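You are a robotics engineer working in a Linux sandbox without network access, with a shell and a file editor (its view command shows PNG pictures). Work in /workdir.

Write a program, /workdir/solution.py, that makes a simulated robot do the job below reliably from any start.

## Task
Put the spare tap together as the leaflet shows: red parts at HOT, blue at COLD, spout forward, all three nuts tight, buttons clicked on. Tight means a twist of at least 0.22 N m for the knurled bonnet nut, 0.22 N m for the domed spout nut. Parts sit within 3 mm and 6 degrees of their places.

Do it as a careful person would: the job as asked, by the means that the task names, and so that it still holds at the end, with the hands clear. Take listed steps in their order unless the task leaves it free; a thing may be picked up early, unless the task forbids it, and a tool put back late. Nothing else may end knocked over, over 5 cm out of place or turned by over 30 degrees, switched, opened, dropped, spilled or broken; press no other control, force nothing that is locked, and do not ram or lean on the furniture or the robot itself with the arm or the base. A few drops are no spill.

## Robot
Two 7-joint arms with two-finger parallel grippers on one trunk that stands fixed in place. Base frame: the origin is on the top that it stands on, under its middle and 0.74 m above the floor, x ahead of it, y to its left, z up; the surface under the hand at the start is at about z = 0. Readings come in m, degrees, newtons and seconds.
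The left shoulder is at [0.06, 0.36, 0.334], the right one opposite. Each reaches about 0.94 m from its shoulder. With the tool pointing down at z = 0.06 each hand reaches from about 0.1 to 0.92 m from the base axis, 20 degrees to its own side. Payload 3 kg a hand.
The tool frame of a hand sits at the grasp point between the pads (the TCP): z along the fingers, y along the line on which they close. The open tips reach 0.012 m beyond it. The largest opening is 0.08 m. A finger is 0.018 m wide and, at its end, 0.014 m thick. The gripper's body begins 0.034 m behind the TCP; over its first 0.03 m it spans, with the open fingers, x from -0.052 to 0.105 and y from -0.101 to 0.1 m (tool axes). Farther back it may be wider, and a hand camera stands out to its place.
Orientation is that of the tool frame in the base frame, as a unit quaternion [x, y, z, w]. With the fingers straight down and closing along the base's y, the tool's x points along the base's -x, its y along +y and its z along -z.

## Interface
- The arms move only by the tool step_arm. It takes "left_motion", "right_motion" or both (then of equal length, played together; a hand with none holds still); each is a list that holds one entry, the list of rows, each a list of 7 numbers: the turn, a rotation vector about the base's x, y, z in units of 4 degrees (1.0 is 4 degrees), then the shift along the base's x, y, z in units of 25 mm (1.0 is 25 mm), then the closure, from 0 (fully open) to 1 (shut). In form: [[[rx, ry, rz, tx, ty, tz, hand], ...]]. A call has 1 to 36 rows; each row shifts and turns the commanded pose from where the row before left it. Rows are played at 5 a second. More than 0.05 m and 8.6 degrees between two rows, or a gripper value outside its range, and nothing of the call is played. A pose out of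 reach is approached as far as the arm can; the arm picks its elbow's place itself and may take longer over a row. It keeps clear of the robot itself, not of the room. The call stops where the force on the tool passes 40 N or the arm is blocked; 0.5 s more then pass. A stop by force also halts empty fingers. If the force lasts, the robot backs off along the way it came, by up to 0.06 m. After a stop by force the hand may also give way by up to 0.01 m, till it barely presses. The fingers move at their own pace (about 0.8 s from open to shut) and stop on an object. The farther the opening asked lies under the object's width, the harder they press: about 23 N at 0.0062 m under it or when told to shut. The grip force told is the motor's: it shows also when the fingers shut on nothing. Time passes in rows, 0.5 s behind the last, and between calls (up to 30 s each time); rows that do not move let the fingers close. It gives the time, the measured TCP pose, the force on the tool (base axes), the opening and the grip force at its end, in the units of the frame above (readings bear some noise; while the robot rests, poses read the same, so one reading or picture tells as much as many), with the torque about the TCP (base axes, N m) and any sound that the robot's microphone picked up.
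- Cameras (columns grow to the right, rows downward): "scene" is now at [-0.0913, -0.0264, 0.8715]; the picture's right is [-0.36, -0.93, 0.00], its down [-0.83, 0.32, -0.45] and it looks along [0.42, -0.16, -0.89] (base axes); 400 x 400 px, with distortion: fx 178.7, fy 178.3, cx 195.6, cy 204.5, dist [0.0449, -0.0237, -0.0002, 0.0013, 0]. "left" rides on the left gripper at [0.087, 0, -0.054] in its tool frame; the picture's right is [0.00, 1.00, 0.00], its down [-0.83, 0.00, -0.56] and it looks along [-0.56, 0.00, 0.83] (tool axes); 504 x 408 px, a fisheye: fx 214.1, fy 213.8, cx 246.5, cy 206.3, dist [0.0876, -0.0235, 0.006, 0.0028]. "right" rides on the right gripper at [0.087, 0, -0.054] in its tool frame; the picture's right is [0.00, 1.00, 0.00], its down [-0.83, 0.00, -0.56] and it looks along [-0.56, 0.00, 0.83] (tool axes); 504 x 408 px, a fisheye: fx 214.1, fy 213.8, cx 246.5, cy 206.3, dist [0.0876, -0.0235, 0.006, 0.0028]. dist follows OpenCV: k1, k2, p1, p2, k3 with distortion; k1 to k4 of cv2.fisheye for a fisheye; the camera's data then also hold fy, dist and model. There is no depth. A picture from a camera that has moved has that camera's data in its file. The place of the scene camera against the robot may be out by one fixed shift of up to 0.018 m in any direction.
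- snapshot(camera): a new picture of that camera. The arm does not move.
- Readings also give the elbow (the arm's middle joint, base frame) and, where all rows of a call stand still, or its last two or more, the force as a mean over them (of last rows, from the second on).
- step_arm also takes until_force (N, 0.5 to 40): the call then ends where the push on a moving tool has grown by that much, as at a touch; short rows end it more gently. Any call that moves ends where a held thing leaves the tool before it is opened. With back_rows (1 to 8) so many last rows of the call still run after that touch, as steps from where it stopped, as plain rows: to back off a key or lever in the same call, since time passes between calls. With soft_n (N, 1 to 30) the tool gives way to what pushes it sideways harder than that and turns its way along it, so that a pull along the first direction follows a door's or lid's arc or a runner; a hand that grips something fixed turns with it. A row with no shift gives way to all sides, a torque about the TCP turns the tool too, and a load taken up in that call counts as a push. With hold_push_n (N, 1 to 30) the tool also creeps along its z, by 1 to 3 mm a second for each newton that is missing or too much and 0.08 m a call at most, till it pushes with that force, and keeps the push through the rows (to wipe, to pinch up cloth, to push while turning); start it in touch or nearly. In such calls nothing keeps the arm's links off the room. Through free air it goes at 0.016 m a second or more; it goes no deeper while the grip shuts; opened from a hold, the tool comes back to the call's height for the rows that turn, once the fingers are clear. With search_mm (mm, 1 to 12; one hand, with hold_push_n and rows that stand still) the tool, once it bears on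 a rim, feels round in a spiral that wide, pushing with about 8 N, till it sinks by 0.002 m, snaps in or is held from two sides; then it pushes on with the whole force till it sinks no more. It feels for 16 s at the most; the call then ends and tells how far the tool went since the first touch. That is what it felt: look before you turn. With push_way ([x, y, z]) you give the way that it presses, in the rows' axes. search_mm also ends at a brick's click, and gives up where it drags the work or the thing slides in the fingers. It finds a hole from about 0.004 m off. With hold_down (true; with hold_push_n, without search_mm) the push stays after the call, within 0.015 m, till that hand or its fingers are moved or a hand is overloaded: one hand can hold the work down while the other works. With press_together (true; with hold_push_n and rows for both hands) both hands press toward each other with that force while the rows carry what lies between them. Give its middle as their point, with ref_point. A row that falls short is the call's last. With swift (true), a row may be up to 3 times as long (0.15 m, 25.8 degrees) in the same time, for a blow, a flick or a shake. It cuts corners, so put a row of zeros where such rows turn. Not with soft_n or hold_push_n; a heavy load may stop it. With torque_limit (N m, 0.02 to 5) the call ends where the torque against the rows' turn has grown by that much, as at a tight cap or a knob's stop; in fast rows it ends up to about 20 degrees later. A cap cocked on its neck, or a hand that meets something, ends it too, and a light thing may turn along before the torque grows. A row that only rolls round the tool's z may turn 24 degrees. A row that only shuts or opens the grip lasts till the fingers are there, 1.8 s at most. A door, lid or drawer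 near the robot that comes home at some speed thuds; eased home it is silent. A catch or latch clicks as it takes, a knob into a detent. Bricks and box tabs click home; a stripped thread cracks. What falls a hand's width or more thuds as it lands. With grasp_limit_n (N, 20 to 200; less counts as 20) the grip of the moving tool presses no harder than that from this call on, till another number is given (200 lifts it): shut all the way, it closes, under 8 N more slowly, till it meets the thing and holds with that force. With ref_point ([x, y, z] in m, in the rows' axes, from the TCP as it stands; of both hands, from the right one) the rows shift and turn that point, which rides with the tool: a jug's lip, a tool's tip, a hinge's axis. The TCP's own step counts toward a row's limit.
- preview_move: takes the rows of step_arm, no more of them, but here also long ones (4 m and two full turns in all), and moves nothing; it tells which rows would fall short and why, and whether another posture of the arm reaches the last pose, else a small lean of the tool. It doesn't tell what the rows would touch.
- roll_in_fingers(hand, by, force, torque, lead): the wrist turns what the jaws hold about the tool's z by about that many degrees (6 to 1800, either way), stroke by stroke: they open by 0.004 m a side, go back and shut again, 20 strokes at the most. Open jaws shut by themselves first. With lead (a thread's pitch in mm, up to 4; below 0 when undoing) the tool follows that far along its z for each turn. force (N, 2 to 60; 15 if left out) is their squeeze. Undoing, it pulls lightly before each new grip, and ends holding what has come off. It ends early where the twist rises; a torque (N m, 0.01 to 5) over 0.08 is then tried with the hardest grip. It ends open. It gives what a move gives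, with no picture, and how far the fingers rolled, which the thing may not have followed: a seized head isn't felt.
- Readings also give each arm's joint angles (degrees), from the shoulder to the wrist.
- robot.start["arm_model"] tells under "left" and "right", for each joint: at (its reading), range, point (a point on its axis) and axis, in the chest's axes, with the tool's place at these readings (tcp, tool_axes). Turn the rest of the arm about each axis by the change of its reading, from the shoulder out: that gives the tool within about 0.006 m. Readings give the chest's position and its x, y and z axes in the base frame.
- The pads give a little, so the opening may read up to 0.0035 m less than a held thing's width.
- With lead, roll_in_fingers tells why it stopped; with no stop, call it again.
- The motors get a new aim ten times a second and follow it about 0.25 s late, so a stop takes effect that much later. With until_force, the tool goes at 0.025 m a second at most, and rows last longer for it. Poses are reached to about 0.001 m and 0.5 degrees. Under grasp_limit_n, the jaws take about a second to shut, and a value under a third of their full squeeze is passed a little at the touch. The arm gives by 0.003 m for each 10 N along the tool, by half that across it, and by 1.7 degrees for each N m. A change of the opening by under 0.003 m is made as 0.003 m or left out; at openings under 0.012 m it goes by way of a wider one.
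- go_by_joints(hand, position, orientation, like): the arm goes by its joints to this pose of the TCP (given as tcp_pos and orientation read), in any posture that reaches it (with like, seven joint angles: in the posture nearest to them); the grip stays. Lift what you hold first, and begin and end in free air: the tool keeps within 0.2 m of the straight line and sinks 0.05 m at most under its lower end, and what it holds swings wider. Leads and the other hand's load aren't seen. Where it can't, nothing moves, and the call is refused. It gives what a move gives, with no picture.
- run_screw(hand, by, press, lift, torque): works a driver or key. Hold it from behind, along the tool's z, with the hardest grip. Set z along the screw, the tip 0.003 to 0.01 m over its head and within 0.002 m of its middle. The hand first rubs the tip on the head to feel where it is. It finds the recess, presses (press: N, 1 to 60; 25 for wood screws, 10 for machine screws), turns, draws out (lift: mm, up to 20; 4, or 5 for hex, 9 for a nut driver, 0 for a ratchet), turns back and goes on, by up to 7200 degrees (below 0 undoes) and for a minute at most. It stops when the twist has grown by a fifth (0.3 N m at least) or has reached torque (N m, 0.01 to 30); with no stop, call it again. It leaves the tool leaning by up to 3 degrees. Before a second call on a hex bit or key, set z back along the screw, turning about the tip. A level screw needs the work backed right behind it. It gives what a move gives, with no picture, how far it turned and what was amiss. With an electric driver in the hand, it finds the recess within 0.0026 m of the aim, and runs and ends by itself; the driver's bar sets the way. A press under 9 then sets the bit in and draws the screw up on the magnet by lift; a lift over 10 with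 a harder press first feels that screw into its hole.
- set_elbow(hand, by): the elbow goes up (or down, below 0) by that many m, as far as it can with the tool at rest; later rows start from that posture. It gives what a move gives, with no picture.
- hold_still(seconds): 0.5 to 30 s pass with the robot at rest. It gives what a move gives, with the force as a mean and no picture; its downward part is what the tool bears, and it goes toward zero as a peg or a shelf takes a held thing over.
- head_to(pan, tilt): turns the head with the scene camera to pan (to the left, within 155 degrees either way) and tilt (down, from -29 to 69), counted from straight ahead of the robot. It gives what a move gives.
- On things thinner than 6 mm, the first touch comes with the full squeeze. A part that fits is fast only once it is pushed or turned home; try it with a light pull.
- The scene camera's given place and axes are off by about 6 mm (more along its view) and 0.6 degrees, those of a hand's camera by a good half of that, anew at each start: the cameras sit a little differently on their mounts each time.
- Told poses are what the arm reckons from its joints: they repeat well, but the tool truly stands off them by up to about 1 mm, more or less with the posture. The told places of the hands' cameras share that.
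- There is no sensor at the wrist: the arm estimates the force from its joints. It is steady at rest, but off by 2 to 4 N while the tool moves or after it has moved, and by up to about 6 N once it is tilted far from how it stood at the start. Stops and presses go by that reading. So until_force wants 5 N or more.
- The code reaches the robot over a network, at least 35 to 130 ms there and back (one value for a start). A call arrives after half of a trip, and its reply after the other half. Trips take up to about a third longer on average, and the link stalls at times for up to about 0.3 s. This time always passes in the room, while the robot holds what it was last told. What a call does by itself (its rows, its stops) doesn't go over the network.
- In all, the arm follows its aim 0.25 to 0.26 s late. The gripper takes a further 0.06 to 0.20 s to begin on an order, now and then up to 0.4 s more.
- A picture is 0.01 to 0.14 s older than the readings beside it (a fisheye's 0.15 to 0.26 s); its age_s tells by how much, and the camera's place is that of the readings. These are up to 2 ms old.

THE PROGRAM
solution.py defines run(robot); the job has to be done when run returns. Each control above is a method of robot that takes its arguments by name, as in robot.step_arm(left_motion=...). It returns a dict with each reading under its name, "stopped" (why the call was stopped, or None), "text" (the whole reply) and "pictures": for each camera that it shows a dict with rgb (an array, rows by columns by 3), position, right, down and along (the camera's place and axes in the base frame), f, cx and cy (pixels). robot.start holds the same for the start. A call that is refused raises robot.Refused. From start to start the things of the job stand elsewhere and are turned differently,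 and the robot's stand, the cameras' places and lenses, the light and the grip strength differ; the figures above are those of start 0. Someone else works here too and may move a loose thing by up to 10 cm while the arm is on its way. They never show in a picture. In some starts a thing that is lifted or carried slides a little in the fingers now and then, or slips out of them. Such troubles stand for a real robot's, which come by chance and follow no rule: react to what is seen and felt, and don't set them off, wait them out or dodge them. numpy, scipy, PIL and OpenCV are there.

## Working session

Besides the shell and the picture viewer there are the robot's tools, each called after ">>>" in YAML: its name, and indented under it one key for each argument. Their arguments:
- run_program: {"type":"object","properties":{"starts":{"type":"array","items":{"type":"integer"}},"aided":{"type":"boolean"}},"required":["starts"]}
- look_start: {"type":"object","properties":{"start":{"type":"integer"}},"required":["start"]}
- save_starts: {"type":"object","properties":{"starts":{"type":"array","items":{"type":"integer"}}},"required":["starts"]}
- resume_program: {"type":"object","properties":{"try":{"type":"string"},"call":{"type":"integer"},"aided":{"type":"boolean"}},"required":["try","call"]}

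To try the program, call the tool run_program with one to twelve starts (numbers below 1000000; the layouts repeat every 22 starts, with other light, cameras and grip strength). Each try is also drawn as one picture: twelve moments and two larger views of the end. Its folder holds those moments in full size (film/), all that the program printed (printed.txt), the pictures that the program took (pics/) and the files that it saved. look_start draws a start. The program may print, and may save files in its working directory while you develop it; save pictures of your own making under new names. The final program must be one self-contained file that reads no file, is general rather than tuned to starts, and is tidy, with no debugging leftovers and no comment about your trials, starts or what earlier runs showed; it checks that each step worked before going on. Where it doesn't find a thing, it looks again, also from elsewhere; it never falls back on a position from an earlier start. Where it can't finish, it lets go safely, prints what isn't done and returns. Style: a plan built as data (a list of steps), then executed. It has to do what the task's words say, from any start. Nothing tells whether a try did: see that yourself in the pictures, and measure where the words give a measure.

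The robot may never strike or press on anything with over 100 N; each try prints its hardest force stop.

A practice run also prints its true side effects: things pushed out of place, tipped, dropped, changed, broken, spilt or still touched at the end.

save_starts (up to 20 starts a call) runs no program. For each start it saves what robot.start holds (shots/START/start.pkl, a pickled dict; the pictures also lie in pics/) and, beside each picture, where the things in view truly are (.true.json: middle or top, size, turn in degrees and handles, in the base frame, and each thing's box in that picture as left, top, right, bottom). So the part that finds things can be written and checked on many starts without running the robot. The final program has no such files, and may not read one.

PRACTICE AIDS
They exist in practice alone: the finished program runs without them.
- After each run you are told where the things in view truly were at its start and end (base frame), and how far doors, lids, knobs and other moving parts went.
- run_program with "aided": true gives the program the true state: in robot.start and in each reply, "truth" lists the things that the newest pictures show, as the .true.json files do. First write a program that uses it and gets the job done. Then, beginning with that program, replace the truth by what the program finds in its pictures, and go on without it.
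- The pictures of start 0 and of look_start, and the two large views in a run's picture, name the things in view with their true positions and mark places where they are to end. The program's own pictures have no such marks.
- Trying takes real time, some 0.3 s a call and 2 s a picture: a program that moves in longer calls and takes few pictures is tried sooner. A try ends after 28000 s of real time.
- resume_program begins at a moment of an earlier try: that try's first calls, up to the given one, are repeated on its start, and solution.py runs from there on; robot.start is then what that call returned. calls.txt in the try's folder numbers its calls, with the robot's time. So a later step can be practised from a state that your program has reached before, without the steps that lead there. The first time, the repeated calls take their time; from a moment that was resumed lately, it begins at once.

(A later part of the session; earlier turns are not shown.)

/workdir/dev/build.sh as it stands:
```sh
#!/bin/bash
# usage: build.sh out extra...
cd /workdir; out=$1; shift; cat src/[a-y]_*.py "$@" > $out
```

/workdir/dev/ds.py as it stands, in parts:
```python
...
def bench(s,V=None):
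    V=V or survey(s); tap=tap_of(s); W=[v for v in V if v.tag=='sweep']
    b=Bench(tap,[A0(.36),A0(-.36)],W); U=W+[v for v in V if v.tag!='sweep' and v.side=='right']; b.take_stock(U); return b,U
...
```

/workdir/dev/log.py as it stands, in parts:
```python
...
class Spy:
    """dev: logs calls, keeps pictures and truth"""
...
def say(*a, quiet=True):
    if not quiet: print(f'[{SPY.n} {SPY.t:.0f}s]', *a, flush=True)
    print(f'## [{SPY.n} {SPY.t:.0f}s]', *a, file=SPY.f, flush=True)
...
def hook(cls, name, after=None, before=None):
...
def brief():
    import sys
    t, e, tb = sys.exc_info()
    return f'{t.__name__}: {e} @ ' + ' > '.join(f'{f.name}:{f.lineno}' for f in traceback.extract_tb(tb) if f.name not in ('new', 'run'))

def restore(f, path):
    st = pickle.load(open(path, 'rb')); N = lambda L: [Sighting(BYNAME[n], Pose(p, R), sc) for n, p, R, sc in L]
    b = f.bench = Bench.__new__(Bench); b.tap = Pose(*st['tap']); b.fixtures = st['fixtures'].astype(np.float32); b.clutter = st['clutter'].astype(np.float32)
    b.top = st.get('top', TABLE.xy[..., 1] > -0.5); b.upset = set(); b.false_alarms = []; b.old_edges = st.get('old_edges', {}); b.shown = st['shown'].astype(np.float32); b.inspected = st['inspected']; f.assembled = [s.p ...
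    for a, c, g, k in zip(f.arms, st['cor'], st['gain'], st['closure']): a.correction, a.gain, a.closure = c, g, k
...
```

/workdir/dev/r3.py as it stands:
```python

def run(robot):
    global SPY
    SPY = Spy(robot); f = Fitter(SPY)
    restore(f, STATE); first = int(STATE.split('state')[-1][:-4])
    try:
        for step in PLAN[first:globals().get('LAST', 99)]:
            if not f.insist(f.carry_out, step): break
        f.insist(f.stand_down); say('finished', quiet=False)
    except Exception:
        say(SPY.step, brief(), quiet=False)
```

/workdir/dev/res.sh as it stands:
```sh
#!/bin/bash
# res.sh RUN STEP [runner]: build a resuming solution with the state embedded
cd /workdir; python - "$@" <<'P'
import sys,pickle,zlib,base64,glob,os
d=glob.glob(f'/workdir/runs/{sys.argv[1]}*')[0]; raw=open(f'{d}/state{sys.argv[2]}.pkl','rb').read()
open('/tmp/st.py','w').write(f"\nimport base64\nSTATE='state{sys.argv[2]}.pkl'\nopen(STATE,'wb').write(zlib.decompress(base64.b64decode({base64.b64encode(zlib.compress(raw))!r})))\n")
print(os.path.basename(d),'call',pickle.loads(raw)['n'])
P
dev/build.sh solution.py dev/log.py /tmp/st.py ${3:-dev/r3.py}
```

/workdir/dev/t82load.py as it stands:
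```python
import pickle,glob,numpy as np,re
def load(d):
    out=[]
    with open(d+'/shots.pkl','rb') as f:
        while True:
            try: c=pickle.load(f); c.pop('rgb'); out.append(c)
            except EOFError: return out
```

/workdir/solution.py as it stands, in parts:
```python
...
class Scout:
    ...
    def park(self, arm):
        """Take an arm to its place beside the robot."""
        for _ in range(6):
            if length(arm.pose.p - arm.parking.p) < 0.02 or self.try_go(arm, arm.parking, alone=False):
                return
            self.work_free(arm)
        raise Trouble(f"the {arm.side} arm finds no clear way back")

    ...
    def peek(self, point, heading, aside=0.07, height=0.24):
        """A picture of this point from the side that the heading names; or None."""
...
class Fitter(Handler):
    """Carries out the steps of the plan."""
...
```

```bash
cd /workdir; cat dev/log.py; sed -n 900,925p runs/064_start165*/calls.txt | cut -c1-220; cat dev/t94.py
```

```text
import pickle, traceback, time as _time, zlib
np.set_printoptions(precision=1, suppress=True, linewidth=200)
class Spy:
    """dev: logs calls, keeps pictures and truth"""
    def __init__(s, robot):
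        s.r = robot; s.start = robot.start; s.Refused = robot.Refused; s.shots = []; s.truth = []; s.tag = ''; s.t = 0; s.f = open('calls.log', 'w'); s.n = 0; s.step = None
    def __getattr__(s, name):
        def call(**kw):
            r = getattr(s.r, name)(**kw); s.n += 1
            if 'time_s' in r: s.t = r['time_s']
            if 'right_joint angles' in r: s.q = {k: np.array(r[k + '_joint angles']) for k in ('left', 'right')}
            if r.get('truth'): s.truth = r['truth']
            if name == 'snapshot': s.last = r['pictures'][kw['camera']]; s.truth = r.get('truth') or []
            side = 'left' if 'left_motion' in kw else 'right'
            extra = [l for l in r['text'].split('\n') if l.startswith(('heard', 'stopped')) or 'would fall' in l]
            o = {k: v for k, v in kw.items() if 'motion' not in k}
            if name == 'step_arm':
                m = np.array(kw[side + '_motion'][0]); g = lambda k: np.array(r[f'{side}_{k}'])
                print(s.n, f'{s.t:.0f}', s.tag, side[0], len(m), 'rz%.0f dz%.1f c%.2f' % (m[:, 2].sum() * 4, m[:, 5].sum() * 25, m[-1, 6]), o or '', g('tcp_pos') * 1000, 'F', g('wrist_force'), 'Tz%.2f' % g('wrist_torque')[2], 'op%.1f gf%.0f' % (g('opening') * 1000, g('gripper_force')), [e[:60] for e in extra] or '', ('\n   TEXT ' + r['text'].split('time_s')[0][:500]) if 'search_mm' in kw else '', file=s.f, flush=True)
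            elif name != 'preview_move' or extra: print(s.n, name, o, [e[:200] for e in extra], file=s.f, flush=True)
            return r
        return call
SPY = None
def say(*a, quiet=True):
    if not quiet: print(f'[{SPY.n} {SPY.t:.0f}s]', *a, flush=True)
    print(f'## [{SPY.n} {SPY.t:.0f}s]', *a, file=SPY.f, flush=True)
KEY = dict(zip(KINDS + (SPOUT,), ['rubber valve seat', 'red cart', 'blue cart', 'bonnet', 'acrylic knob', 'red index', 'blue index', 'diverter', 'bearing ring', 'domed', 'swivel spout']))
MID = dict(zip(KINDS + (SPOUT,), [vec(0, 0, z * MM) for z in (6, 30, 30, 8, 16, 5, 5, 17, 4, 13)] + [vec(.08, 0, .036)]))
def err(kind, pose):
    c = pose @ MID[kind]; T = [t for t in SPY.truth if KEY[kind] in t['name']]
    if not T: return 'no truth'
    t = min(T, key=lambda t: length(t['centre'] - c))
    return f"true-est {(t['centre'] - c) * 1000} tilt {t['tilt']}/{angle_between(pose.R[:, 2], UP):.0f}" + (f" yaw {t['yaw']}/{bearing(pose.R[:, 0]) + 90:.0f}" if kind is SPOUT else '')
def hook(cls, name, after=None, before=None):
    old = getattr(cls, name); static = isinstance(cls.__dict__.get(name), staticmethod)
    def new(*a, **k):
        tag = SPY.tag
        if name != 'look': SPY.tag = name
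        if before: before(*a, **k)
        try: r = old(*a, **k)
        finally: SPY.tag = tag
        if after: after(r, *a, **k)
        return r
    setattr(cls, name, staticmethod(new) if static else new)
def _look(v, arm):
    c = dict(SPY.last); c['rgb'] = cv2.imencode('.png', c['rgb'])[1]
    c.update(p=arm.pose.p, R=arm.pose.R, opening=arm.opening, cor=arm.correction, gain=arm.gain, side=arm.side, q=SPY.q[arm.side], tag=SPY.tag, n=SPY.n, truth=SPY.truth, step=getattr(SPY, 'step', None),
             held=arm.held and (arm.held.kind.name, arm.held.pose.p, arm.held.pose.R))
    with open('shots.pkl', 'ab') as f: pickle.dump(c, f)
    if arm.held and SPY.truth and SPY.tag != 'look_twice': say('   held', err(arm.held.kind, arm.pose @ arm.held.pose), 'op%.1f' % (arm.opening * 1000), quiet=True)
hook(Arm, 'look', _look)
def _survey(r, s):
    say('tap', s.bench.tap.p * 1000, round(bearing(s.bench.tap.R[:, 0]), 2), [(a.correction * 1000) for a in s.arms])
    say(' '.join(f'{x.kind.name}:{x.score:.2f}({x.pose.p[0]*1000:.0f},{x.pose.p[1]*1000:.0f})' for x in s.bench.loose))
hook(Scout, 'survey', _survey)
hook(Scout, 'scan', before=lambda s, p, *a: say('  scan', p * 1000))
hook(Scout, 'sweep'); hook(Scout, 'round_the_tap')
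hook(Handler, 'look_closely', lambda r, s, arm, seen, relief: say('  close', seen.kind.name, seen.pose.p[:2] * 1000, arm.side, 'lean%.0f' % angle_between(-arm.pose.R[:, 2], UP), r and f'{r.score:.2f} moved {(r.pose.p - seen.pose.p)[:2] * 1000} ' + err(r.kind, r.pose)))
hook(Handler, 'take', lambda r, s, *a: r and (r.arm.look(), None))
hook(Handler, 'set_aside', lambda r, s, arm: say('  set aside', s.bench.loose[-1].kind.name, s.bench.loose[-1].pose.p * 1000))
hook(Handler, 'hand_over', lambda r, s, g: (say('  passed', r.side, 'station', TUBE.local(r.held.pose.inverse().p)[0] * 1000 // 1, 'roll %.0f' % roll_round_tube(r.held.pose.inverse())), r.look()))
hook(Fitter, 'sight_port', lambda r, s, step, axis: say('  port', (r - axis)[:2] * 1000))
hook(Handler, 'come_down', lambda r, s, seen, A: r and (r.cost > 8 or not r.suits) and say('  c%.0f' % r.cost, 'SHOVE' * (r.shove is not None), 'unsuited' * (not r.suits)))
hook(Fitter, 'come_over')
def _ex(r, s, last):
    x = s.bench.loose[-1]; ok = x.kind is last.kind and length(x.middle - last.middle) < .03
    say('  examined', last.kind.name, '%.2f' % last.score, last.middle * 1000, '->', ('%.2f ' % x.score + err(x.kind, x.pose)) if ok else None)
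hook(Handler, 'examine', _ex)
hook(Fitter, 'trace', lambda r, s, lost: say('  traced', lost.kind.name, lost.pose.p * 1000, [(round(x.score, 2), x.middle * 1000 // 1, x.fallen) for x in s.bench.sightings(lost.kind)], 'truly', [(np.array(t['centre']) * 1000 // 1, t['tilt']) for t in SPY.truth if KEY[lost.kind] in t['name']], 'ON PORT' * (s.step in s.axes)))
hook(Fitter, 'lower', lambda r, s, step, *a: say('  foot %.1f' % ((s.worker.pose @ s.worker.held.pose).p[2] * 1000 - step.rests * 1000), s.worker.force, s.worker.heard))
hook(Fitter, 'confirm', lambda r, s, step, axis: say('  done', err(step.kind, Pose(axis + UP * step.home))))
_sh = shows_home
def shows_home(*a):
    r = _sh(*a)
    if not r: say('  NOTHOME')
    return r
hook(Fitter, 'line_up'); hook(Fitter, 'press_home', before=lambda *a: say('  PRESS')); hook(Fitter, 'swing', before=lambda s, sp, a: say('  swing %.1f' % a))
hook(Fitter, 'lower_spout', lambda r, s, step, *a: say('  foot %.1f' % ((s.worker.pose @ s.worker.held.pose).p[2] * 1000 - step.rests * 1000), s.worker.force))
hook(Fitter, 'sight_fitted_spout', lambda r, s, sp, *a: say('  spout z%.1f' % (sp.pose.p[2] * 1000), err(SPOUT, sp.pose)))
hook(Fitter, 'screw', lambda r, s, step, axis: say('  turned %.0f' % s.turned[step]))
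_ti = Trouble.__init__
def _trouble(s, *a):
    _ti(s, *a); say('TROUBLE', a[0][:90], '@', '>'.join(f.name for f in traceback.extract_stack()[-9:-1] if f.name not in ('new', 'run', 'insist', '<module>')))
Trouble.__init__ = _trouble
def _step(s, step):
    SPY.step = PLAN.index(step); say('STEP', SPY.step, step.name)
    b = s.bench; N = lambda L: [(x.kind.name, x.pose.p, x.pose.R, x.score) for x in L]
    pickle.dump(dict(n=SPY.n, tap=(b.tap.p, b.tap.R), fixtures=b.fixtures.astype(np.float16), clutter=b.clutter.astype(np.float16), top=b.top, old_edges=b.old_edges, shown=b.shown.astype(np.float16), inspected=b.inspected, loose=N(b.loose), fitted=N(b.fitted), cor=[a.correction for a in s.arms], gain=[a.gain for a in s.arms], closure=[a.closure for a in s.arms], worker=s.arms.index(s.worker)), open(f'state{SPY.step}.pkl', 'wb'))
hook(Fitter, 'carry_out', before=_step)
def brief():
    import sys
    t, e, tb = sys.exc_info()
    return f'{t.__name__}: {e} @ ' + ' > '.join(f'{f.name}:{f.lineno}' for f in traceback.extract_tb(tb) if f.name not in ('new', 'run'))

def restore(f, path):
    st = pickle.load(open(path, 'rb')); N = lambda L: [Sighting(BYNAME[n], Pose(p, R), sc) for n, p, R, sc in L]
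    b = f.bench = Bench.__new__(Bench); b.tap = Pose(*st['tap']); b.fixtures = st['fixtures'].astype(np.float32); b.clutter = st['clutter'].astype(np.float32)
    b.top = st.get('top', TABLE.xy[..., 1] > -0.5); b.upset = set(); b.false_alarms = []; b.old_edges = st.get('old_edges', {}); b.shown = st['shown'].astype(np.float32); b.inspected = st['inspected']; f.assembled = [s.placed(b.tap) for s in PLAN if s.by != 'swivel']; b.loose, b.fitted = N(st['loose']), N(st['fitted']); f.worker = f.arms[st['worker']]; f.helper = f.arms[1 - st['worker']]
    for a, c, g, k in zip(f.arms, st['cor'], st['gain'], st['closure']): a.correction, a.gain, a.closure = c, g, k
BYNAME = {k.name: k for k in KINDS + (SPOUT,)}
900 1333.9 s step_arm
901 1334.0 s snapshot
902 1335.8 s step_arm
903 1336.6 s step_arm
904 1336.7 s snapshot
905 1337.9 s step_arm
906 1339.9 s step_arm
907 1343.0 s step_arm
908 1344.8 s step_arm
909 1346.6 s step_arm
910 1347.6 s step_arm
911 1347.7 s snapshot
912 1347.8 s preview_move
913 1347.9 s preview_move
914 1348.0 s preview_move
915 1348.1 s preview_move
916 1348.2 s preview_move
917 1350.3 s step_arm
918 1350.4 s preview_move
919 1350.5 s preview_move
920 1352.8 s step_arm
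921 1352.9 s preview_move
922 1353.0 s preview_move
923 1353.1 s preview_move
924 1353.2 s preview_move
925 1353.2 s preview_move
from lib import *
import pickle,glob,time
from t82load import load
exec(open('log.py').read()[open('log.py').read().index('def restore'):])
class R:
    start=pickle.load(open('/workdir/shots/0/start.pkl','rb'))
for run in ('063_start143','061_start121','061_start128','063_start149','063_start142'):
    S=[c for c in load('../runs/'+run) if max(abs(c['q'][2]),abs(c['q'][4]))>90 and c['step'] is not None]
    if run=='063_start143': S=[dict(q=[104.2,-24.9,-103.3,137.4,142.4,-28.2,-179.1],side='right',step=15,p=None)]+S[::25]
    for c in S[:8]:
        f=Fitter(R); restore(f,f"../runs/{run}/state{c['step']}.pkl"); a=f.arms[c['side']=='right']; a.joints=np.array(c['q']); a.pose=a.tool_at(a.joints); a.closure=0
        way=[]; a.go_by_joints=lambda j: way.append(a.tool_at(j).p); t=time.time()
        ok=f.untwist(a); w=np.array(way)*1000 if way else np.zeros((1,3))
        print(run,c['step'],a.joints.astype(int),(a.pose.p*1000).round(),'err',c['p'] is not None and round(length(a.pose.p-c['p'])*1000,1),ok,len(way),'minz',w[:,2].min().round(),'maxx',w[:,0].max().round(),w[-1].round(),'%.1fs'%(time.time()-t))
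```

```bash
cd /workdir; cat src/j_handle.py
```

```text
# ---------------------------------------------------------------- taking up and setting down

PLAY = 0.010                        # of the open jaws round a part
TIGHT_JAWS = (PLAY, 0.0), (0.004, 0.0), (0.012, -0.004), (0.012, 0.004)     # play, and how far off the middle
RAKING_JAWS = (0.02, -0.008), (0.02, 0.008), (0.034, -0.015), (0.034, 0.015)      # one finger draws the part in
AWKWARD = 12.0                      # a cost from which a better way is worth a search
BASE_CLEARANCE = 0.094              # that the robot keeps between a hand's body and the axis of an arm's base
MOST_ROLL = 27                      # of a grip in which the spout can be set down upright
STAND_OFF = 0.13                    # of a hand from the spout before and after it is passed on
LIFT = 0.04                         # from a grasp to the pose from which the hand looks and comes down
FINGER_COST = {BLOCKED: np.inf, GRAZE: 24.0, 0.0: 12.0, 0.002: 4.0, 0.005: 1.5, 0.010: 0.0}
BODY_COST = {BLOCKED: np.inf, GRAZE: 32.0, 0.0: 16.0, 0.002: 9.0, 0.005: 2.5, 0.010: 0.0}


@dataclass
class Approach:
    """A way to come down to a part: the tool's pose in the part's frame, and the jaws' opening.

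    To take the part up, grasp is that pose once the jaws have shut, and suits tells whether it can be fitted so.
    To shove it along the table, the tool goes on by the vector shove, and may bear on it with so many newtons.
    """
    cost: float
    arm: Arm
    entry: Pose
    opening: float
    grasp: Pose = None
    suits: bool = False
    shove: np.ndarray = None
    bears: float = 0.0

    def goal(self, seen):
        return seen.pose @ self.entry

    def hover(self, seen):
        return self.arm.within_reach(self.goal(seen) + UP * LIFT)


def least_cost(approaches):
    return min((approach.cost for approach in approaches), default=np.inf)


def unlike(approaches):
    """The approaches without those that are much like a better one."""
    kept = []
    for approach in approaches:
        if all(other.arm is not approach.arm or angle_apart(other.entry.R, approach.entry.R) > 14 for other in kept):
            kept.append(approach)
            yield approach


def part_grasp(kind, pitch, aside):
    """The tool's pose on an upright part: the fingertips' lowest corner is at the grip's height, or lower for a safe bite."""
    R = pointing_down(0, pitch)
    aside = np.clip(aside - np.clip(pitch / 4, -5, 5) * MM, -6 * MM, 6 * MM)
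    rise = max((aside - corner) * R[2, 0] for corner in (-0.009, 0.009))
    return Pose(UP * min(kind.grip.height + rise, kind.height - 0.003) - R @ vec(aside, 0, 0.012), R)


def shoving_poses(seen, way):
    """Poses of the hand for a shove, each with the jaws' opening and the force that it bears down with.

    One fingertip of the open hand is in the hole of a ring or of the spout's hub, on top of a squat part or
    low behind a part; or both are behind it, nearly shut.
    """
    top, ahead = max(seen.pose.p, seen.pose @ (UP * seen.kind.height), key=lambda point: point[2]), unit(way)
    stands = abs(seen.pose.R[2, 2]) > 0.9
    if seen.kind in (RING, SPOUT):
        tips = [(top - UP * min(0.008, seen.kind.height - 0.002), yaw, side, 0)
                for yaw in range(0, 360, 15) for side in (-1, 1) if stands]
    else:
        back = ((seen.middle - seen.skin) @ ahead).max()
        behind = vec(*seen.middle[:2], seen.skin[:, 2].min() + 0.004) - ahead * (back + 0.012)
        tips = [(behind - ahead * 0.007 * (side == 0) + cross(UP, ahead) * off, yaw, side, 0)
                for yaw in range(0, 360, 15) for side in (-1, 0, 1) for off in ((0,) if yaw % 90 else (0, -0.004, 0.004))]
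        tips += [(top + UP * MM + ahead * seen.kind.radius / 2, yaw, side, 6)
                 for yaw in range(0, 360, 30) for side in (-1, 1) if stands and seen.kind.height < seen.kind.radius]
    for (tip, yaw, side, bears), pitch in itertools.product(tips, (-15, 0, 15, 25, 35, 45, 54)):
        R = pointing_down(bearing(way) + yaw, pitch)
        pose = Pose(tip - R @ vec(-0.009 * np.sign(pitch), side * (FULL_OPENING / 2 + 0.007), 0.012), R)
        yield pose, FULL_OPENING if side else 0.002, bears


def shoved(seen, way):
    """A part after a shove; the spout's nozzle trails after its hub."""
    tail = 2 * (seen.middle - seen.pose.p)
    swing = bearing(tail - way) - bearing(tail) if seen.kind is SPOUT else 0
    return replace(seen, pose=Pose(seen.pose.p + way, turn("z", swing) @ seen.pose.R))


def tube_grasp(station, roll, yaw=0.0, pitch=0.0):
    """The tool's pose on the spout's tube; at yaw 0 the camera is on the side of the hub."""
    R = turn("x", roll) @ pointing_down(yaw, pitch)
    return TUBE @ Pose(vec(station, 0, 0) - R @ vec(0, 0, 0.003), R)


def roll_round_tube(grasp):
    behind = -TUBE.R.T @ grasp.R[:, 2]
    return float(np.degrees(np.arctan2(-behind[1], behind[2])))


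def level_roll(spout):
    """The roll round the tube of a grip from straight above."""
    return roll_round_tube(Pose(np.zeros(3), spout.R.T @ pointing_down()))


def part_grasps(seen, tight):
    """Ways to grip a small part, each as (cost, grasp, whether it suits the fitting)."""
    grip = seen.kind.grip
    pitches = (-22, -15, -7, 0, 7, 14, 21, 28, 35, 40, 45, 50) if tight else (-15, 0, 10, 20, 30, 40)
    for pitch, aside in itertools.product(pitches, (-4, 0, 4) if tight else (0,)):
        grasp = part_grasp(seen.kind, pitch, aside * MM)
        suits = abs(pitch) <= grip.lean and (aside == 0 or grip.lean > 0)
        for yaw in range(0, 360, 5 if tight else 10):
            yield abs(pitch) / 12 + abs(aside) / 4, Pose(np.zeros(3), turn("z", yaw)) @ grasp, suits


def release(held):
    """The pose over the origin in which to let go of a part: as upright as the hand's room over the table allows."""
    if not held.fallen:
        return settled(held.kind, SPOUT_AT_REST if held.kind is SPOUT else np.eye(3))
    options = []
    for pitch in range(-51, 67, 3):
        tool = Pose(np.zeros(3), pointing_down(0, pitch))
        foot, tips, body = ((tool @ points)[:, 2].min() for points in (held.skin, finger_points(0), HAND_BODY))
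        floor = min(foot, tips, body - 0.008)
        if foot - floor < 0.007:
            pose = settled(held.kind, tool.R @ held.pose.R) + UP * (foot - floor)
            options.append((pose.R[2, 2] - abs(pitch) / 2000, pose))
    return max(options, key=lambda option: option[0])[1]


def righting_grasps(seen, tight):
    """The same for a fallen part, which is gripped across its axis and is righted by a change of the hand's pitch."""
    axis, height = seen.pose.R[:, 2], seen.kind.height
    point, ground = seen.pose @ (UP * max(height / 2, height - 0.014)), seen.skin[:, 2].min()
    stands, upside_down = abs(axis[2]) > 0.7, axis[2] < -0.7
    for yaw, pitch in itertools.product((0,) if stands else (bearing(axis), bearing(-axis)), range(-27, 58, 6)):
        R = pointing_down(yaw, pitch)
        pose = Pose(point - 0.006 * R[:, 2], R)
        grasp = seen.pose.inverse() @ (pose + UP * max(ground + 0.001 - (pose @ finger_points(0))[:, 2].min(), 0))
        if seen.kind.shape.distance(grasp @ HAND_BODY).min() > 0.003:
            lean = angle_between(release(replace(seen, pose=grasp.inverse())).R[:, 2], UP) - 90 * upside_down
            for spin in range(0, 360, 10) if stands else (0,):
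                yield max(lean - 6, 0) / 2, Pose(np.zeros(3), turn("z", spin)) @ grasp, False
    if tight and abs(axis[2]) < 0.25 and 0.008 < height < 0.04:
        yield from endwise_grasps(seen)


def endwise_grasps(seen):
    """Grips on the two ends of a part that lies on its side, good only for taking it to a place with more room."""
    middle, ground = seen.pose @ (UP * seen.kind.height / 2), seen.skin[:, 2].min()
    for side, pitch, aside in itertools.product((-90, 90), (-15, 0, 15, 30, 45), (-6, -3, 0, 3, 6)):
        R = pointing_down(bearing(seen.pose.R[:, 2]) + side, pitch)
        pose = Pose(middle - R @ vec(aside * MM, 0, 0.006), R)
        grasp = seen.pose.inverse() @ (pose + UP * max(ground + 0.001 - (pose @ finger_points(0))[:, 2].min(), 0))
        if seen.kind.shape.distance(grasp @ HAND_BODY).min() > 0.003:
            yield 1.5 * AWKWARD + abs(pitch) / 12 + abs(aside) / 2, grasp, False


def sees_through_hub(grasp):
    """Whether the camera looks down the hub's bore in this grip, as it must to lead the spout onto its post."""
    camera = grasp @ CAMERA_MOUNT.p
    return length(camera[:2]) < 0.011 and camera[2] > 0.07 and abs(roll_round_tube(grasp)) < 11


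def spout_grasps(seen, tight):
    """The same for the spout, which is gripped by its tube."""
    level = level_roll(seen.pose)
    grasps = [(abs(station - 0.075) / 0.01 + abs(pitch - 18) / 10 + abs(roll) / 5, tube_grasp(station, roll, 0, pitch))
              for station, roll, pitch in itertools.product((0.067, 0.075, 0.083), (-8, 0, 8), (10, 18, 26)) if abs(level) < 40]
    stations = np.arange(0.03, 0.145, 0.01) if tight else (0.04, 0.055, 0.07, 0.09)
    for station, lean, yaw, pitch in itertools.product(stations, range(-30, 31, 10), (0, 180), range(-15, 50, 15)):
        cost = abs(station - 0.05) / 0.02 + abs(pitch - 5) / 15 + min(abs(wrap(level + lean)), 35) / 15 + abs(lean) / 30
        cost += 6 * (abs(level) < 50 and abs(level + lean) > MOST_ROLL) + 8 * (station > 0.125)
        grasps.append((cost, tube_grasp(station, level + lean, yaw, pitch)))
    return [(cost, grasp, sees_through_hub(grasp)) for cost, grasp in grasps
            if SPOUT_SHAPE.distance(grasp @ HAND_BODY[::3]).min() > 0.004]


def next_grasp(seen):
    """The grasp in which a part is to be taken up from where it rests, or None if any side will do."""
    if seen.kind is SPOUT:
        return tube_grasp(0.075, 0, 0, 18)
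    return min(righting_grasps(seen, False), key=lambda option: option[0])[1] if abs(seen.pose.R[2, 2]) < 0.7 else None


class Handler(Scout):
    """Finds parts, takes them up and sets them aside."""

    def __init__(self, robot):
        super().__init__(robot)
        self.spout_moved = False
        self.missed = []        # places where a close look did not show the part
        self.searched = collections.Counter()       # by kind, how many searches have been made for the step in hand

    def rate(self, seen, relief, tight=False, jaws=((PLAY, 0.0),)):
        """The approaches to a part that an arm reaches and that have room."""
        grasps = spout_grasps if seen.kind is SPOUT else righting_grasps if seen.fallen else part_grasps
        for cost, grasp, suits in grasps(seen, tight):
            width = round(replace(seen, pose=grasp.inverse()).width, 4)
            for play, off in jaws:
                entry = grasp @ Pose(vec(0, off, 0))
                pose = seen.pose @ entry
                fingers = pose @ finger_points(width + play)
                room = FINGER_COST[relief.room(fingers)]
                if room == np.inf or off and relief.room(seen.core + off * pose.R[:, 1]) < 0:
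                    continue
                total = cost + room + 2 * tight + 2 * (play < PLAY) + abs(off) / 0.001 + self.clutter_cost(seen, pose, fingers)
                for arm in self.arms:
                    fits = suits and arm is self.worker and abs(off) < 0.005
                    extra = self.arm_cost(arm, pose, relief) + 6 * (not fits)
                    if extra < np.inf:
                        yield Approach(total + extra, arm, entry, width + play, grasp, fits)

    def clutter_cost(self, seen, pose, fingers):
        """For fingers that come down on something unknown, and for a hand that comes low over it."""
        clutter, body, tips = self.bench.clutter, pose @ HAND_BODY[::2], fingers[fingers[:, 2] < 0.022]
        tips = tips[seen.kind.shape.distance(seen.pose.local(tips)) > 0.009]
        under_tips, under_body = (clutter[TABLE.cells(points)].sum() for points in (tips, body[body[:, 2] < 0.06]))
        return 5 * under_tips / (len(tips) + 30) + min(under_body / 25, 2)

    def arm_cost(self, arm, pose, relief):
        """For a pose near the arm's limits, near the other arm, with little room for the hand or like one that has failed."""
        if (spare := arm.spare_reach(pose)) < 0 or (twist := abs(arm.twist(pose))) > TWIST_RANGE:
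            return np.inf
        other = self.other(arm)
        base = min((arm.shoulder[:2], other.shoulder[:2]), key=lambda base: length(pose.p[:2] - base))
        if length(pose.p[:2] - base) < 0.22 and np.hypot(*((pose @ HAND_BODY)[:, :2] - base).T).min() < BASE_CLEARANCE:
            return np.inf
        return (BODY_COST[relief.body_room(arm, pose)] + twist / 150 + 4 * ramp(spare, 0.025, 0) + 2 * (arm is self.helper)
                + 4 * ramp(arm.spare_reach(pose + UP * LIFT), 0.012, 0)
                + 16 * ramp(length(arm.wrist(pose) - other.shoulder), 0.32, 0.2) + arm.snag_cost(pose))

    def approaches(self, seen, without=(), coming=()):
        """The ways to take up a part, the best first."""
        relief = self.bench.relief(without=[seen, *without], coming=coming)
        found = list(self.rate(seen, relief))
        for jaws, awkward in ((TIGHT_JAWS, AWKWARD), (RAKING_JAWS, 2 * AWKWARD)):
            if least_cost(found) > awkward:
                found += self.rate(seen, relief, True, jaws)
        return sorted(found, key=lambda approach: approach.cost)

    def shoves(self, seen):
        """The ways to shove a part to where there is room to take it up, or room can be made; the best first."""
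        bench, found = self.bench, []
        fixed, others, everything = (bench.relief(without=things) for things in (bench.loose, [seen], []))
        for heading, distance in itertools.product(range(0, 360, 30 if seen.kind is SPOUT else 15), (0.025, 0.045, 0.07)):
            way = turn("z", heading) @ vec(distance, 0, 0)
            shifts = np.linspace(0, way, 6)
            scrapes = others.room(np.concatenate([shoved(seen, shift).core for shift in shifts[1:]])) < 0
            if scrapes and (seen.kind is not SPOUT or distance > 0.05 or others.room(seen.pose.p + shifts + UP * 0.004) < 0):
                continue
            then = least_cost(self.rate(shoved(seen, way), others))
            if then > AWKWARD:
                then = min(then, AWKWARD + least_cost(self.rate(shoved(seen, way), fixed)))
            for pose, opening, bears in shoving_poses(seen, way) if then < np.inf else ():
                fingers = pose @ finger_points(opening)
                room = FINGER_COST[others.room(np.concatenate(fingers + shifts[:, None]))]
                if room == np.inf or (seen.kind is not RING
                                      and everything.room(np.concatenate([fingers, pose @ HAND_BODY])) == BLOCKED):
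                    continue
                for arm in self.arms:
                    cost = max(self.arm_cost(arm, pose + shift, others) for shift in shifts[::5]) + then + room
                    cost += 5 * bears + 2 * AWKWARD * scrapes + distance / 0.02 + self.clutter_cost(seen, pose, fingers)
< truncated lines 265-320 >
....pose.p)
            self.close_on(arm, replace(seen, pose=approach.grasp.inverse() + short))
            arm.move(arm.pose + UP * 0.004)
            arm.move(approach.hover(seen), 0.012)
            self.check_grip(arm)
        return approach

    def shove(self, seen, most_cost):
        """Shove a part out of a tight place; tells whether there was a way to."""
        shoves = [approach for approach in self.shoves(seen) if approach.cost < most_cost]
        approach = shoves and self.come_down(seen, shoves)
        if approach:
            arm = approach.arm
            arm.snags.append((arm.pose, AWKWARD))
            if approach.bears:
                arm.play([arm.pose] * 8 + straight(arm.pose, arm.pose + approach.shove, 3 * MM),
                         hold_push_n=approach.bears, push_way=[0, 0, -1])
            else:
                arm.feel(arm.pose + approach.shove, 12, 4 * MM)
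                arm.move(arm.pose + unit(approach.shove) * -0.002)
            self.withdraw(arm)
            self.bench.upset |= {seen.kind} - {SPOUT}
            self.look_for(shoved(seen, approach.shove))
        return bool(shoves)

    @staticmethod
    def withdraw(arm):
        arm.follow(straight(arm.pose, arm.within_reach(arm.pose + UP * 0.05), 0.012))

    def close_on(self, arm, held, squeeze=None):
        arm.play([arm.pose])
        arm.set_opening(0, grasp_limit_n=squeeze or held.kind.grip.squeeze)
        arm.play([arm.pose] * 2, give=4)
        arm.held = held
        self.check_grip(arm)

    @staticmethod
    def check_grip(arm):
        if not arm.grips():
            raise Trouble(f"the {arm.held.kind.name} is not between the fingers as it should be")

    @staticmethod
    def let_go(arm):
        """Open the jaws; gives the part as it then stands."""
        seen = replace(arm.held, pose=arm.pose @ arm.held.pose)
        arm.set_opening(arm.held.width + PLAY)
        arm.held = None
        return seen

    def passes(self, giver):
        """The grips in which the other hand can take the spout, each as (cost, angle between the hands, grasp).

        The working hand is to end with a grip from above, which it can take from a hand that grips from below.
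        """
        giving, final = giver.held.pose.inverse(), giver is self.helper
        angles = (*range(-180, -99, 10), *range(100, 181, 10))
        for apart, station, yaw in itertools.product(angles, (0.04, 0.085, 0.1, 0.115, 0.125), (0, 180)):
            grasp = tube_grasp(station, roll_round_tube(giving) + apart, yaw)
            roll = abs(roll_round_tube(grasp))
            gap = min(hands_gap(giving, grasp + grasp.R[:, 2] * -back) for back in (0, 0.03, 0.06))
            if gap > 0.006 and SPOUT_SHAPE.distance(grasp @ HAND_BODY[::3]).min() > 0.004:
                aim = roll / 15 + 4 * station + yaw / 360 if final else max(125 - roll, 0) / 15 + 30 * max(0.1 - station, 0)
                yield aim + ramp(gap, 0.016, 0.006) + abs(abs(apart) - 150) / 200, apart, grasp

    def meetings(self, giver):
        """Where the hands can meet ahead of the robot, each leaning to its own side: (the spout's pose, the taker's grasp)."""
        taker, giving, options = self.other(giver), giver.held.pose.inverse(), []
        for cost, apart, grasp in sorted(self.passes(giver), key=lambda option: option[0])[:40]:
            for x, skew in itertools.product((0.44, 0.5), (-25, 0, 25)):
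                heading = skew + 180 * (apart * taker.sign > 0)
                tube = Pose(vec(x, 0, 0.3), turn("z", heading) @ turn("x", -apart / 2 - roll_round_tube(giving)))
                spout = tube @ Pose(vec(-0.075, 0, 0)) @ TUBE.inverse()
                strain = sum(ramp(abs(arm.twist(pose)), 100, TWIST_RANGE) + 2 * ramp(arm.spare_reach(pose), 0.14, 0)
                             for arm, pose in ((giver, spout @ giving), (taker, spout @ grasp @ Pose(UP * -STAND_OFF))))
                options.append((cost + strain + abs(skew) / 200, spout, grasp))
        return [option[1:] for option in sorted(options, key=lambda option: option[0])]

    def hand_over(self, giver):
        """Pass the spout to the other hand; gives that arm."""
        taker, relief, stand_off = self.other(giver), self.bench.relief(), Pose(UP * -STAND_OFF)
        taker.closure = 0.4
        self.park(taker)
        for spout, grasp in self.meetings(giver)[:80]:
            giving, taking = spout @ giver.held.pose.inverse(), spout @ grasp
            if (self.route(taker, taking @ stand_off, relief, [taking])
                    and self.try_go(giver, giving, relief, [giving @ stand_off])
                    and self.try_go(taker, taking @ stand_off, relief, [taking], alone=False)):
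                break
        else:
            raise Trouble("the hands find no way to meet")
        goal = giver.pose @ giver.held.pose @ grasp
        taker.move(goal @ Pose(UP * -0.06))
        if taker.feel(goal, 8, 5 * MM):
            taker.move(goal @ stand_off)
            raise Trouble("the hands met")
        self.close_on(taker, Sighting(SPOUT, grasp.inverse()))
        self.let_go(giver)
        giver.set_opening(0.048)
        giver.move(giver.pose @ stand_off)
        self.check_grip(taker)
        return taker

    def right_the_spout(self, arm):
        """Pass the spout from hand to hand until it can be set down upright; gives the arm that then holds it."""
        for _ in range(6):
            if abs(roll_round_tube(arm.held.pose.inverse())) < MOST_ROLL:
                break
            arm = self.hand_over(arm)
        return arm

    def bare_spots(self, arm):
        """Poses for what the hand holds, on bare spots that the working arm reaches well; the best first."""
        bench, held = self.bench, arm.held
        relief = bench.relief(coming=self.assembled)
        heights = relief.grown[0.0]
        to_any, to_tall = (ndimage.distance_transform_edt(~taken) * TABLE.cell
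                           for taken in ((heights > 0) | (bench.clutter > 0.5) | ~bench.top, heights > 0.04))
        bare = np.minimum(to_any, to_tall / 2)
        spots = [xy for xy in TABLE.xy[::8, ::8].reshape(-1, 2) if 0.32 < length(xy - self.worker.shoulder[:2]) < 0.65
                 and length(xy - self.helper.shoulder[:2]) > 0.3 and 0.15 < xy[0] < bench.tap.p[0] + 0.03 and xy[1] < 0.22]
        options, attitude = [], release(held)
        again = next_grasp(replace(held, pose=attitude))
        for yaw in range(0, 360, 30):
            turned = Pose(np.zeros(3), turn("z", yaw)) @ attitude
            points = turned @ held.kind.shape.skin[::5]
            for xy in spots:
                part = turned + vec(*xy, 0)
                gap = min(bare[TABLE.cells(points + vec(*xy, 0))].min(), 0.04)
                if gap > 0.008:
                    then = min(self.arm_cost(self.worker, part @ again, relief), 40) if again else 0
                    options.append((length(xy - arm.pose.p[:2]) / 30 + abs(wrap(yaw)) / 1e5 - gap + then / 200, part))
        return [part for _, part in sorted(options, key=lambda option: option[0])]

    def set_aside(self, arm):
        """Set what the hand holds down on a bare spot."""
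        if arm.held.kind is SPOUT:
            arm = self.right_the_spout(arm)
        relief = self.bench.relief()
        poses = (part @ arm.held.pose.inverse() for part in self.bare_spots(arm))
        poses = (pose for pose in poses if arm.reaches(pose) and arm.spare_reach(pose + UP * 2 * LIFT) > 0.015
                 and relief.body_room(arm, pose) >= 0.005)
        for pose in itertools.islice(poses, 0, 120, 4):
            if self.try_go(arm, pose + UP * LIFT, relief):
                break
        else:
            kind = arm.held.kind
            (self.hand_over if kind is SPOUT else self.park)(arm)
            raise Trouble(f"the {arm.side} hand finds no bare spot for the {kind.name}")
        if not arm.feel(pose + UP * 0.006, 6, 4 * MM):
            arm.feel(pose + UP * -0.002, 6, 1.2 * MM)
        seen = self.let_go(arm)
        if seen.kind is not SPOUT:
            R = seen.pose.R if seen.fallen else np.eye(3)
            seen = replace(seen, pose=settled(seen.kind, R) + seen.middle * (1, 1, 0), examined=not seen.fallen)
        self.bench.loose.append(seen)
        arm.move(arm.pose + UP * LIFT)
        if seen.kind is SPOUT:
            self.spout_moved = True
            self.look_for(seen)

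    def look_for(self, last):
        """Look round the place where a part was last known to be."""
        views = self.scan(last.middle, 40 * len(self.bench.inspected))
        if last.kind is SPOUT:
            self.bench.note_spout(views, Grid.around(last.middle, 0.2, TABLE.cell), last.pose)

    def examine(self, last):
        """Look at a part that may have tumbled from above and from its sides, to tell how it rests.

        One that is there for certain but does not show how it rests counts as fallen, and so is set down anew.
        """
        bench, place = self.bench, vec(*last.middle[:2], last.skin[:, 2].min())
        place[2] = min(place[2].clip(0), bench.fixtures[TABLE.cells(place)])
        views = [self.peek(place, heading, 0.1, place[2] + 0.13) for heading in range(0, 360, 90)]
        views = [view for view in [*views, self.peek(place, 180, 0.02, place[2] + 0.19)] if view]
        bench.forget(last)
        bench.screen(views)
        views = nearest_views(views, place + UP * 0.01, 5)
        seen = views and sight_at_rest(views, last.kind, place, 0.024, 8)
        if seen and seen.score > 0.54:
            bench.loose.append(right_way_round(views, seen, last.pose.R[:, 2]))
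            bench.inspected.append(place)
        elif last.score > CERTAIN:
            bench.loose.append(replace(last, fallen=True, examined=True))
        else:
            bench.false_alarms.append(last)
            if not bench.was_inspected(last):
                self.look_for(last)

    def move_aside(self, seen, most_cost=np.inf):
        """Take a part to a bare spot; tells whether that was done."""
        approaches = [approach for approach in self.approaches(seen) if approach.cost < most_cost]
        approach = approaches and self.take(seen, approaches)
        if approach:
            self.bench.clutter[TABLE.cells(seen.skin)] = 1
            self.set_aside(approach.arm)
        return bool(approach)

    def find(self, kind, count=1):
        """So many sure sightings of this kind; while they are lacking, the hands look again and from elsewhere."""
        bench = self.bench

        def in_a_blind_spot():
            self.look_for(Sighting(kind, Pose(bench.blind_spot() - kind.shape.skin.mean(0))))

        def round_the_spout():
            for spout in bench.sightings(SPOUT):
                self.scan(spout.middle, 60)

        def under_the_spout():
            for spout in bench.sightings(SPOUT):
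                if not self.spout_moved and self.move_aside(spout):
                    self.scan(spout.middle)

        def round_the_ports():
            for port in PORTS.values() if kind in bench.upset else ():
                self.look_for(Sighting(kind, bench.tap @ Pose(port)))

        def everywhere():
            bench.upset |= {kind} - {SPOUT}
            shift = vec(-0.04, 0.05, 0.02) if self.searched[kind] > 2 else vec(0.03, -0.04, 0.0)
            views = [view for pictures in self.sweep(shift).values() for view in pictures]
            bench.screen(views)
            if kind is SPOUT:
                bench.note_spout(views, TABLE)
            bench.note_parts(views, TABLE)

        def where_it_may_have_rolled():
            if kind in bench.upset:
                everywhere()
        searches = [round_the_ports, where_it_may_have_rolled, round_the_spout, *[in_a_blind_spot] * 3, under_the_spout,
                    everywhere, *[in_a_blind_spot] * 4]
        while True:
            found = bench.sightings(kind)[:count]
            doubtful = next((seen for seen in found if seen.score < SURE and not bench.was_inspected(seen)), None)
            if tumbled := next((seen for seen in found if not seen.examined), None):
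                self.examine(tumbled)
            elif doubtful:
                bench.forget(doubtful)
                self.look_for(doubtful)
            elif len(found) == count:
                return found
            elif self.searched[kind] < len(searches):
                self.searched[kind] += 1
                searches[self.searched[kind] - 1]()
            else:
                raise Trouble(f"a {kind.name} is nowhere to be seen")

    def make_room(self, seen, cost, most_cost):
        """Deal with a neighbour that makes this part costly to take up; tells whether there was one."""
        def gap(other):
            return other.kind.shape.distance(other.pose.local(seen.skin[::20])).min()
        neighbours = sorted((other for other in self.bench.believed() if other is not seen and gap(other) < 0.11), key=gap)
        hindering = []
        for other in neighbours:
            hindering.append(other)
            if least_cost(self.approaches(seen, without=hindering)) < cost - AWKWARD:
                if not other.examined:
                    self.examine(other)
                    return True
                if other.score < LIKELY and not self.bench.was_inspected(other):
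                    self.bench.forget(other)
                    self.look_for(other)
                    return True
                return self.move_aside(other, most_cost)
        return False

    def choose(self, kind):
        """A part of this kind and the approaches to it: the likeliest one, unless its twin is much easier to take."""
        seen = self.find(kind)[0]
        approaches = self.approaches(seen)
        needed = sum(part.kind is kind for part in self.assembled) - sum(part.kind is kind for part in self.bench.fitted)
        for twin in self.bench.sightings(kind)[1:needed] if least_cost(approaches) > AWKWARD else ():
            if twin.score > SURE and twin.examined and least_cost(easier := self.approaches(twin)) < least_cost(approaches) - 6:
                return twin, easier
        return seen, approaches

    def fetch(self, kind):
        """Bring a part of this kind into the working hand, in a grip that suits its fitting."""
        regrips = 0
        for _ in range(10):
            seen, approaches = self.choose(kind)
            approaches.sort(key=lambda approach: approach.cost + 10 * regrips * (not approach.suits))
            cost = least_cost(approaches)
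            if cost > 2 * AWKWARD and (self.make_room(seen, cost, AWKWARD) or self.shove(seen, cost - 4)
                                       or self.make_room(seen, cost, cost)):
                continue
            approach = self.take(seen, approaches)
            if approach and approach.suits:
                return
            if approach:
                self.set_aside(approach.arm)
                regrips += 1
        raise Trouble(f"the {kind.name} could not be taken up")
```

```bash
cd /workdir; export OMP_NUM_THREADS=1 OPENBLAS_NUM_THREADS=1; cat > /tmp/l.py <<'E'

def run(robot):
    global SPY
    SPY = Spy(robot); f = Fitter(SPY)
    restore(f, STATE)
    def show(t):
        say(t, [(a.side, a.joints.astype(int), (a.pose.p*1000).round()) for a in f.arms], quiet=False)
    hook(Scout, 'untwist', lambda r, s, a: show(f'untwist {r}'))
    hook(Arm, 'go_by_joints', lambda r, a, j: say('   gbj', j.astype(int), a.joints.astype(int), (a.pose.p*1000).round(), quiet=False))
    try:
        show('begin')
        f.park(f.arms[1]); show('parked right')
        f.park(f.arms[0]); show('parked left')
        f.peek(f.bench.tap.p, 180); show('peeked')
        f.park(f.arms[1]); f.park(f.arms[0]); show('parked')
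    except Exception:
        say(brief(), quiet=False)
E
dev/res.sh 063_start143 15 /tmp/l.py; ls -la solution.py
```

```text
063_start143 call 2042
-rw-r--r-- 1 agent agent 1931422 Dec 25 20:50 solution.py
```

>>> resume_program:
  try: "064_start165"
  call: 911

```text
start 165: the program ran to its end; ended at 1371 s after 16 calls; force stops 0; side effects: none; picture: runs/066_start165/film.png
truly, at the start (base frame, m): rubber valve seat middle [0.434, -0.147, 0.006], turned -47.0 degrees; red cartridge middle [0.156, -0.242, 0.03], turned -147.0 degrees; acrylic knob middle [0.342, -0.374, 0.016], turned -34.0 degrees; rubber valve seat middle [0.305, -0.247, 0.006], turned 49.0 degrees; blue cartridge middle [0.132, -0.188, 0.03], turned -69.0 degrees; acrylic knob middle [0.536, -0.096, 0.016], turned 73.0 degrees; spray diverter middle [0.391, -0.225, 0.017], turned 127.0 degrees; nylon bearing ring middle [0.19, -0.463, 0.004], turned -129.0 degrees; nylon bearing ring middle [0.364, -0.512, 0.004], turned -110.0 degrees; swivel spout middle [0.243, -0.549, 0.016], turned 96.0 degrees; knurled bonnet nut middle [0.278, -0.146, 0.008], turned 12.0 degrees; red index button middle [0.271, -0.496, 0.005], turned 12.0 degrees; knurled bonnet nut middle [0.203, -0.081, 0.008], turned -50.0 degrees; blue index button middle [0.296, -0.554, 0.005], turned -151.0 degrees; domed spout nut middle [0.426, 0.013, 0.013], turned -149.0 degrees; spout rest middle [0.317, -0.642, 0.023], turned -89.0 degrees
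truly, at the end (base frame, m): red cartridge middle [0.441, -0.298, 0.078], turned -174.0 degrees; acrylic knob middle [0.44, -0.502, 0.086], turned -41.0 degrees; acrylic knob middle [0.44, -0.298, 0.086], turned 56.0 degrees; spray diverter middle [0.441, -0.4, 0.097], turned 89.0 degrees; nylon bearing ring middle [0.44, -0.4, 0.054], turned -97.0 degrees; nylon bearing ring middle [0.441, -0.4, 0.093], turned -86.0 degrees; swivel spout middle [0.359, -0.402, 0.091], turned -88.0 degrees; knurled bonnet nut middle [0.44, -0.502, 0.06], turned 60.0 degrees; red index button middle [0.441, -0.298, 0.107], turned 55.0 degrees; knurled bonnet nut middle [0.44, -0.298, 0.06], turned -23.0 degrees; blue index button middle [0.44, -0.502, 0.107], turned -139.0 degrees; domed spout nut middle [0.426, 0.013, 0.013], turned -149.0 degrees; motor rotor middle [0.31, 0.557, 0.046], turned -90.0 degrees; spout rest middle [0.317, -0.642, 0.023], turned -89.0 degrees; shaft holder middle [0.31, 0.605, 0.01], turned -90.0 degrees; large drive gear middle [0.395, 0.56, 0.009], turned -90.0 degrees
[0 0s] begin [('left', array([-48, -35, -10, 147,  -6,  67,   5]), array([239., 672., 360.])), ('right', array([ 104,  -24, -103,  137,  142,  -28, -179]), array([ 442., -399.,  153.]))]
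[2 1349s]    gbj [  87  -26  -86  139  118  -12 -156] [  87  -28  -84  141  109  -14 -146] [ 531. -407.  205.]
[3 1351s]    gbj [  71  -28  -68  141   94    2 -134] [  67  -24  -66  142   94    6 -132] [ 586. -381.  296.]
[4 1352s]    gbj [  55  -29  -51  143   71   18 -112] [  54  -29  -50  143   71   18 -111] [ 585. -331.  381.]
[5 1353s]    gbj [ 38 -31 -34 145  47  33 -89] [ 38 -31 -34 145  47  34 -89] [ 540. -282.  414.]
[6 1355s]    gbj [ 22 -33 -17 147  23  49 -67] [ 22 -33 -17 147  23  49 -67] [ 477. -272.  389.]
[7 1356s]    gbj [  5 -35   0 150   0  65 -45] [  6 -35   0 150   0  64 -44] [ 416. -324.  346.]
[7 1356s] untwist True [('left', array([-48, -35, -10, 147,  -6,  67,   5]), array([239., 672., 360.])), ('right', array([  6, -35,   0, 150,   0,  64, -44]), array([ 416., -324.,  346.]))]
[10 1362s] parked right [('left', array([-48, -35, -10, 147,  -6,  67,   5]), array([239., 672., 360.])), ('right', array([-58, -35,  -1, 147,   0,  67,   0]), array([ 240., -672.,  360.]))]
[10 1362s] parked left [('left', array([-48, -35, -10, 147,  -6,  67,   5]), array([239., 672., 360.])), ('right', array([-58, -35,  -1, 147,   0,  67,   0]), array([ 240., -672.,  360.]))]
[14 1366s] peeked [('left', array([-48, -35, -10, 147,  -6,  67,   5]), array([239., 672., 360.])), ('right', array([-27,   1,  22, 144,  -3,  59,  -2]), array([ 426., -400.,  155.]))]
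[16 1371s] parked [('left', array([-48, -35, -10, 147,  -6,  67,   5]), array([239., 672., 360.])), ('right', array([-58, -35,  -1, 147,  -1,  67,   0]), array([ 240., -672.,  360.]))]
```

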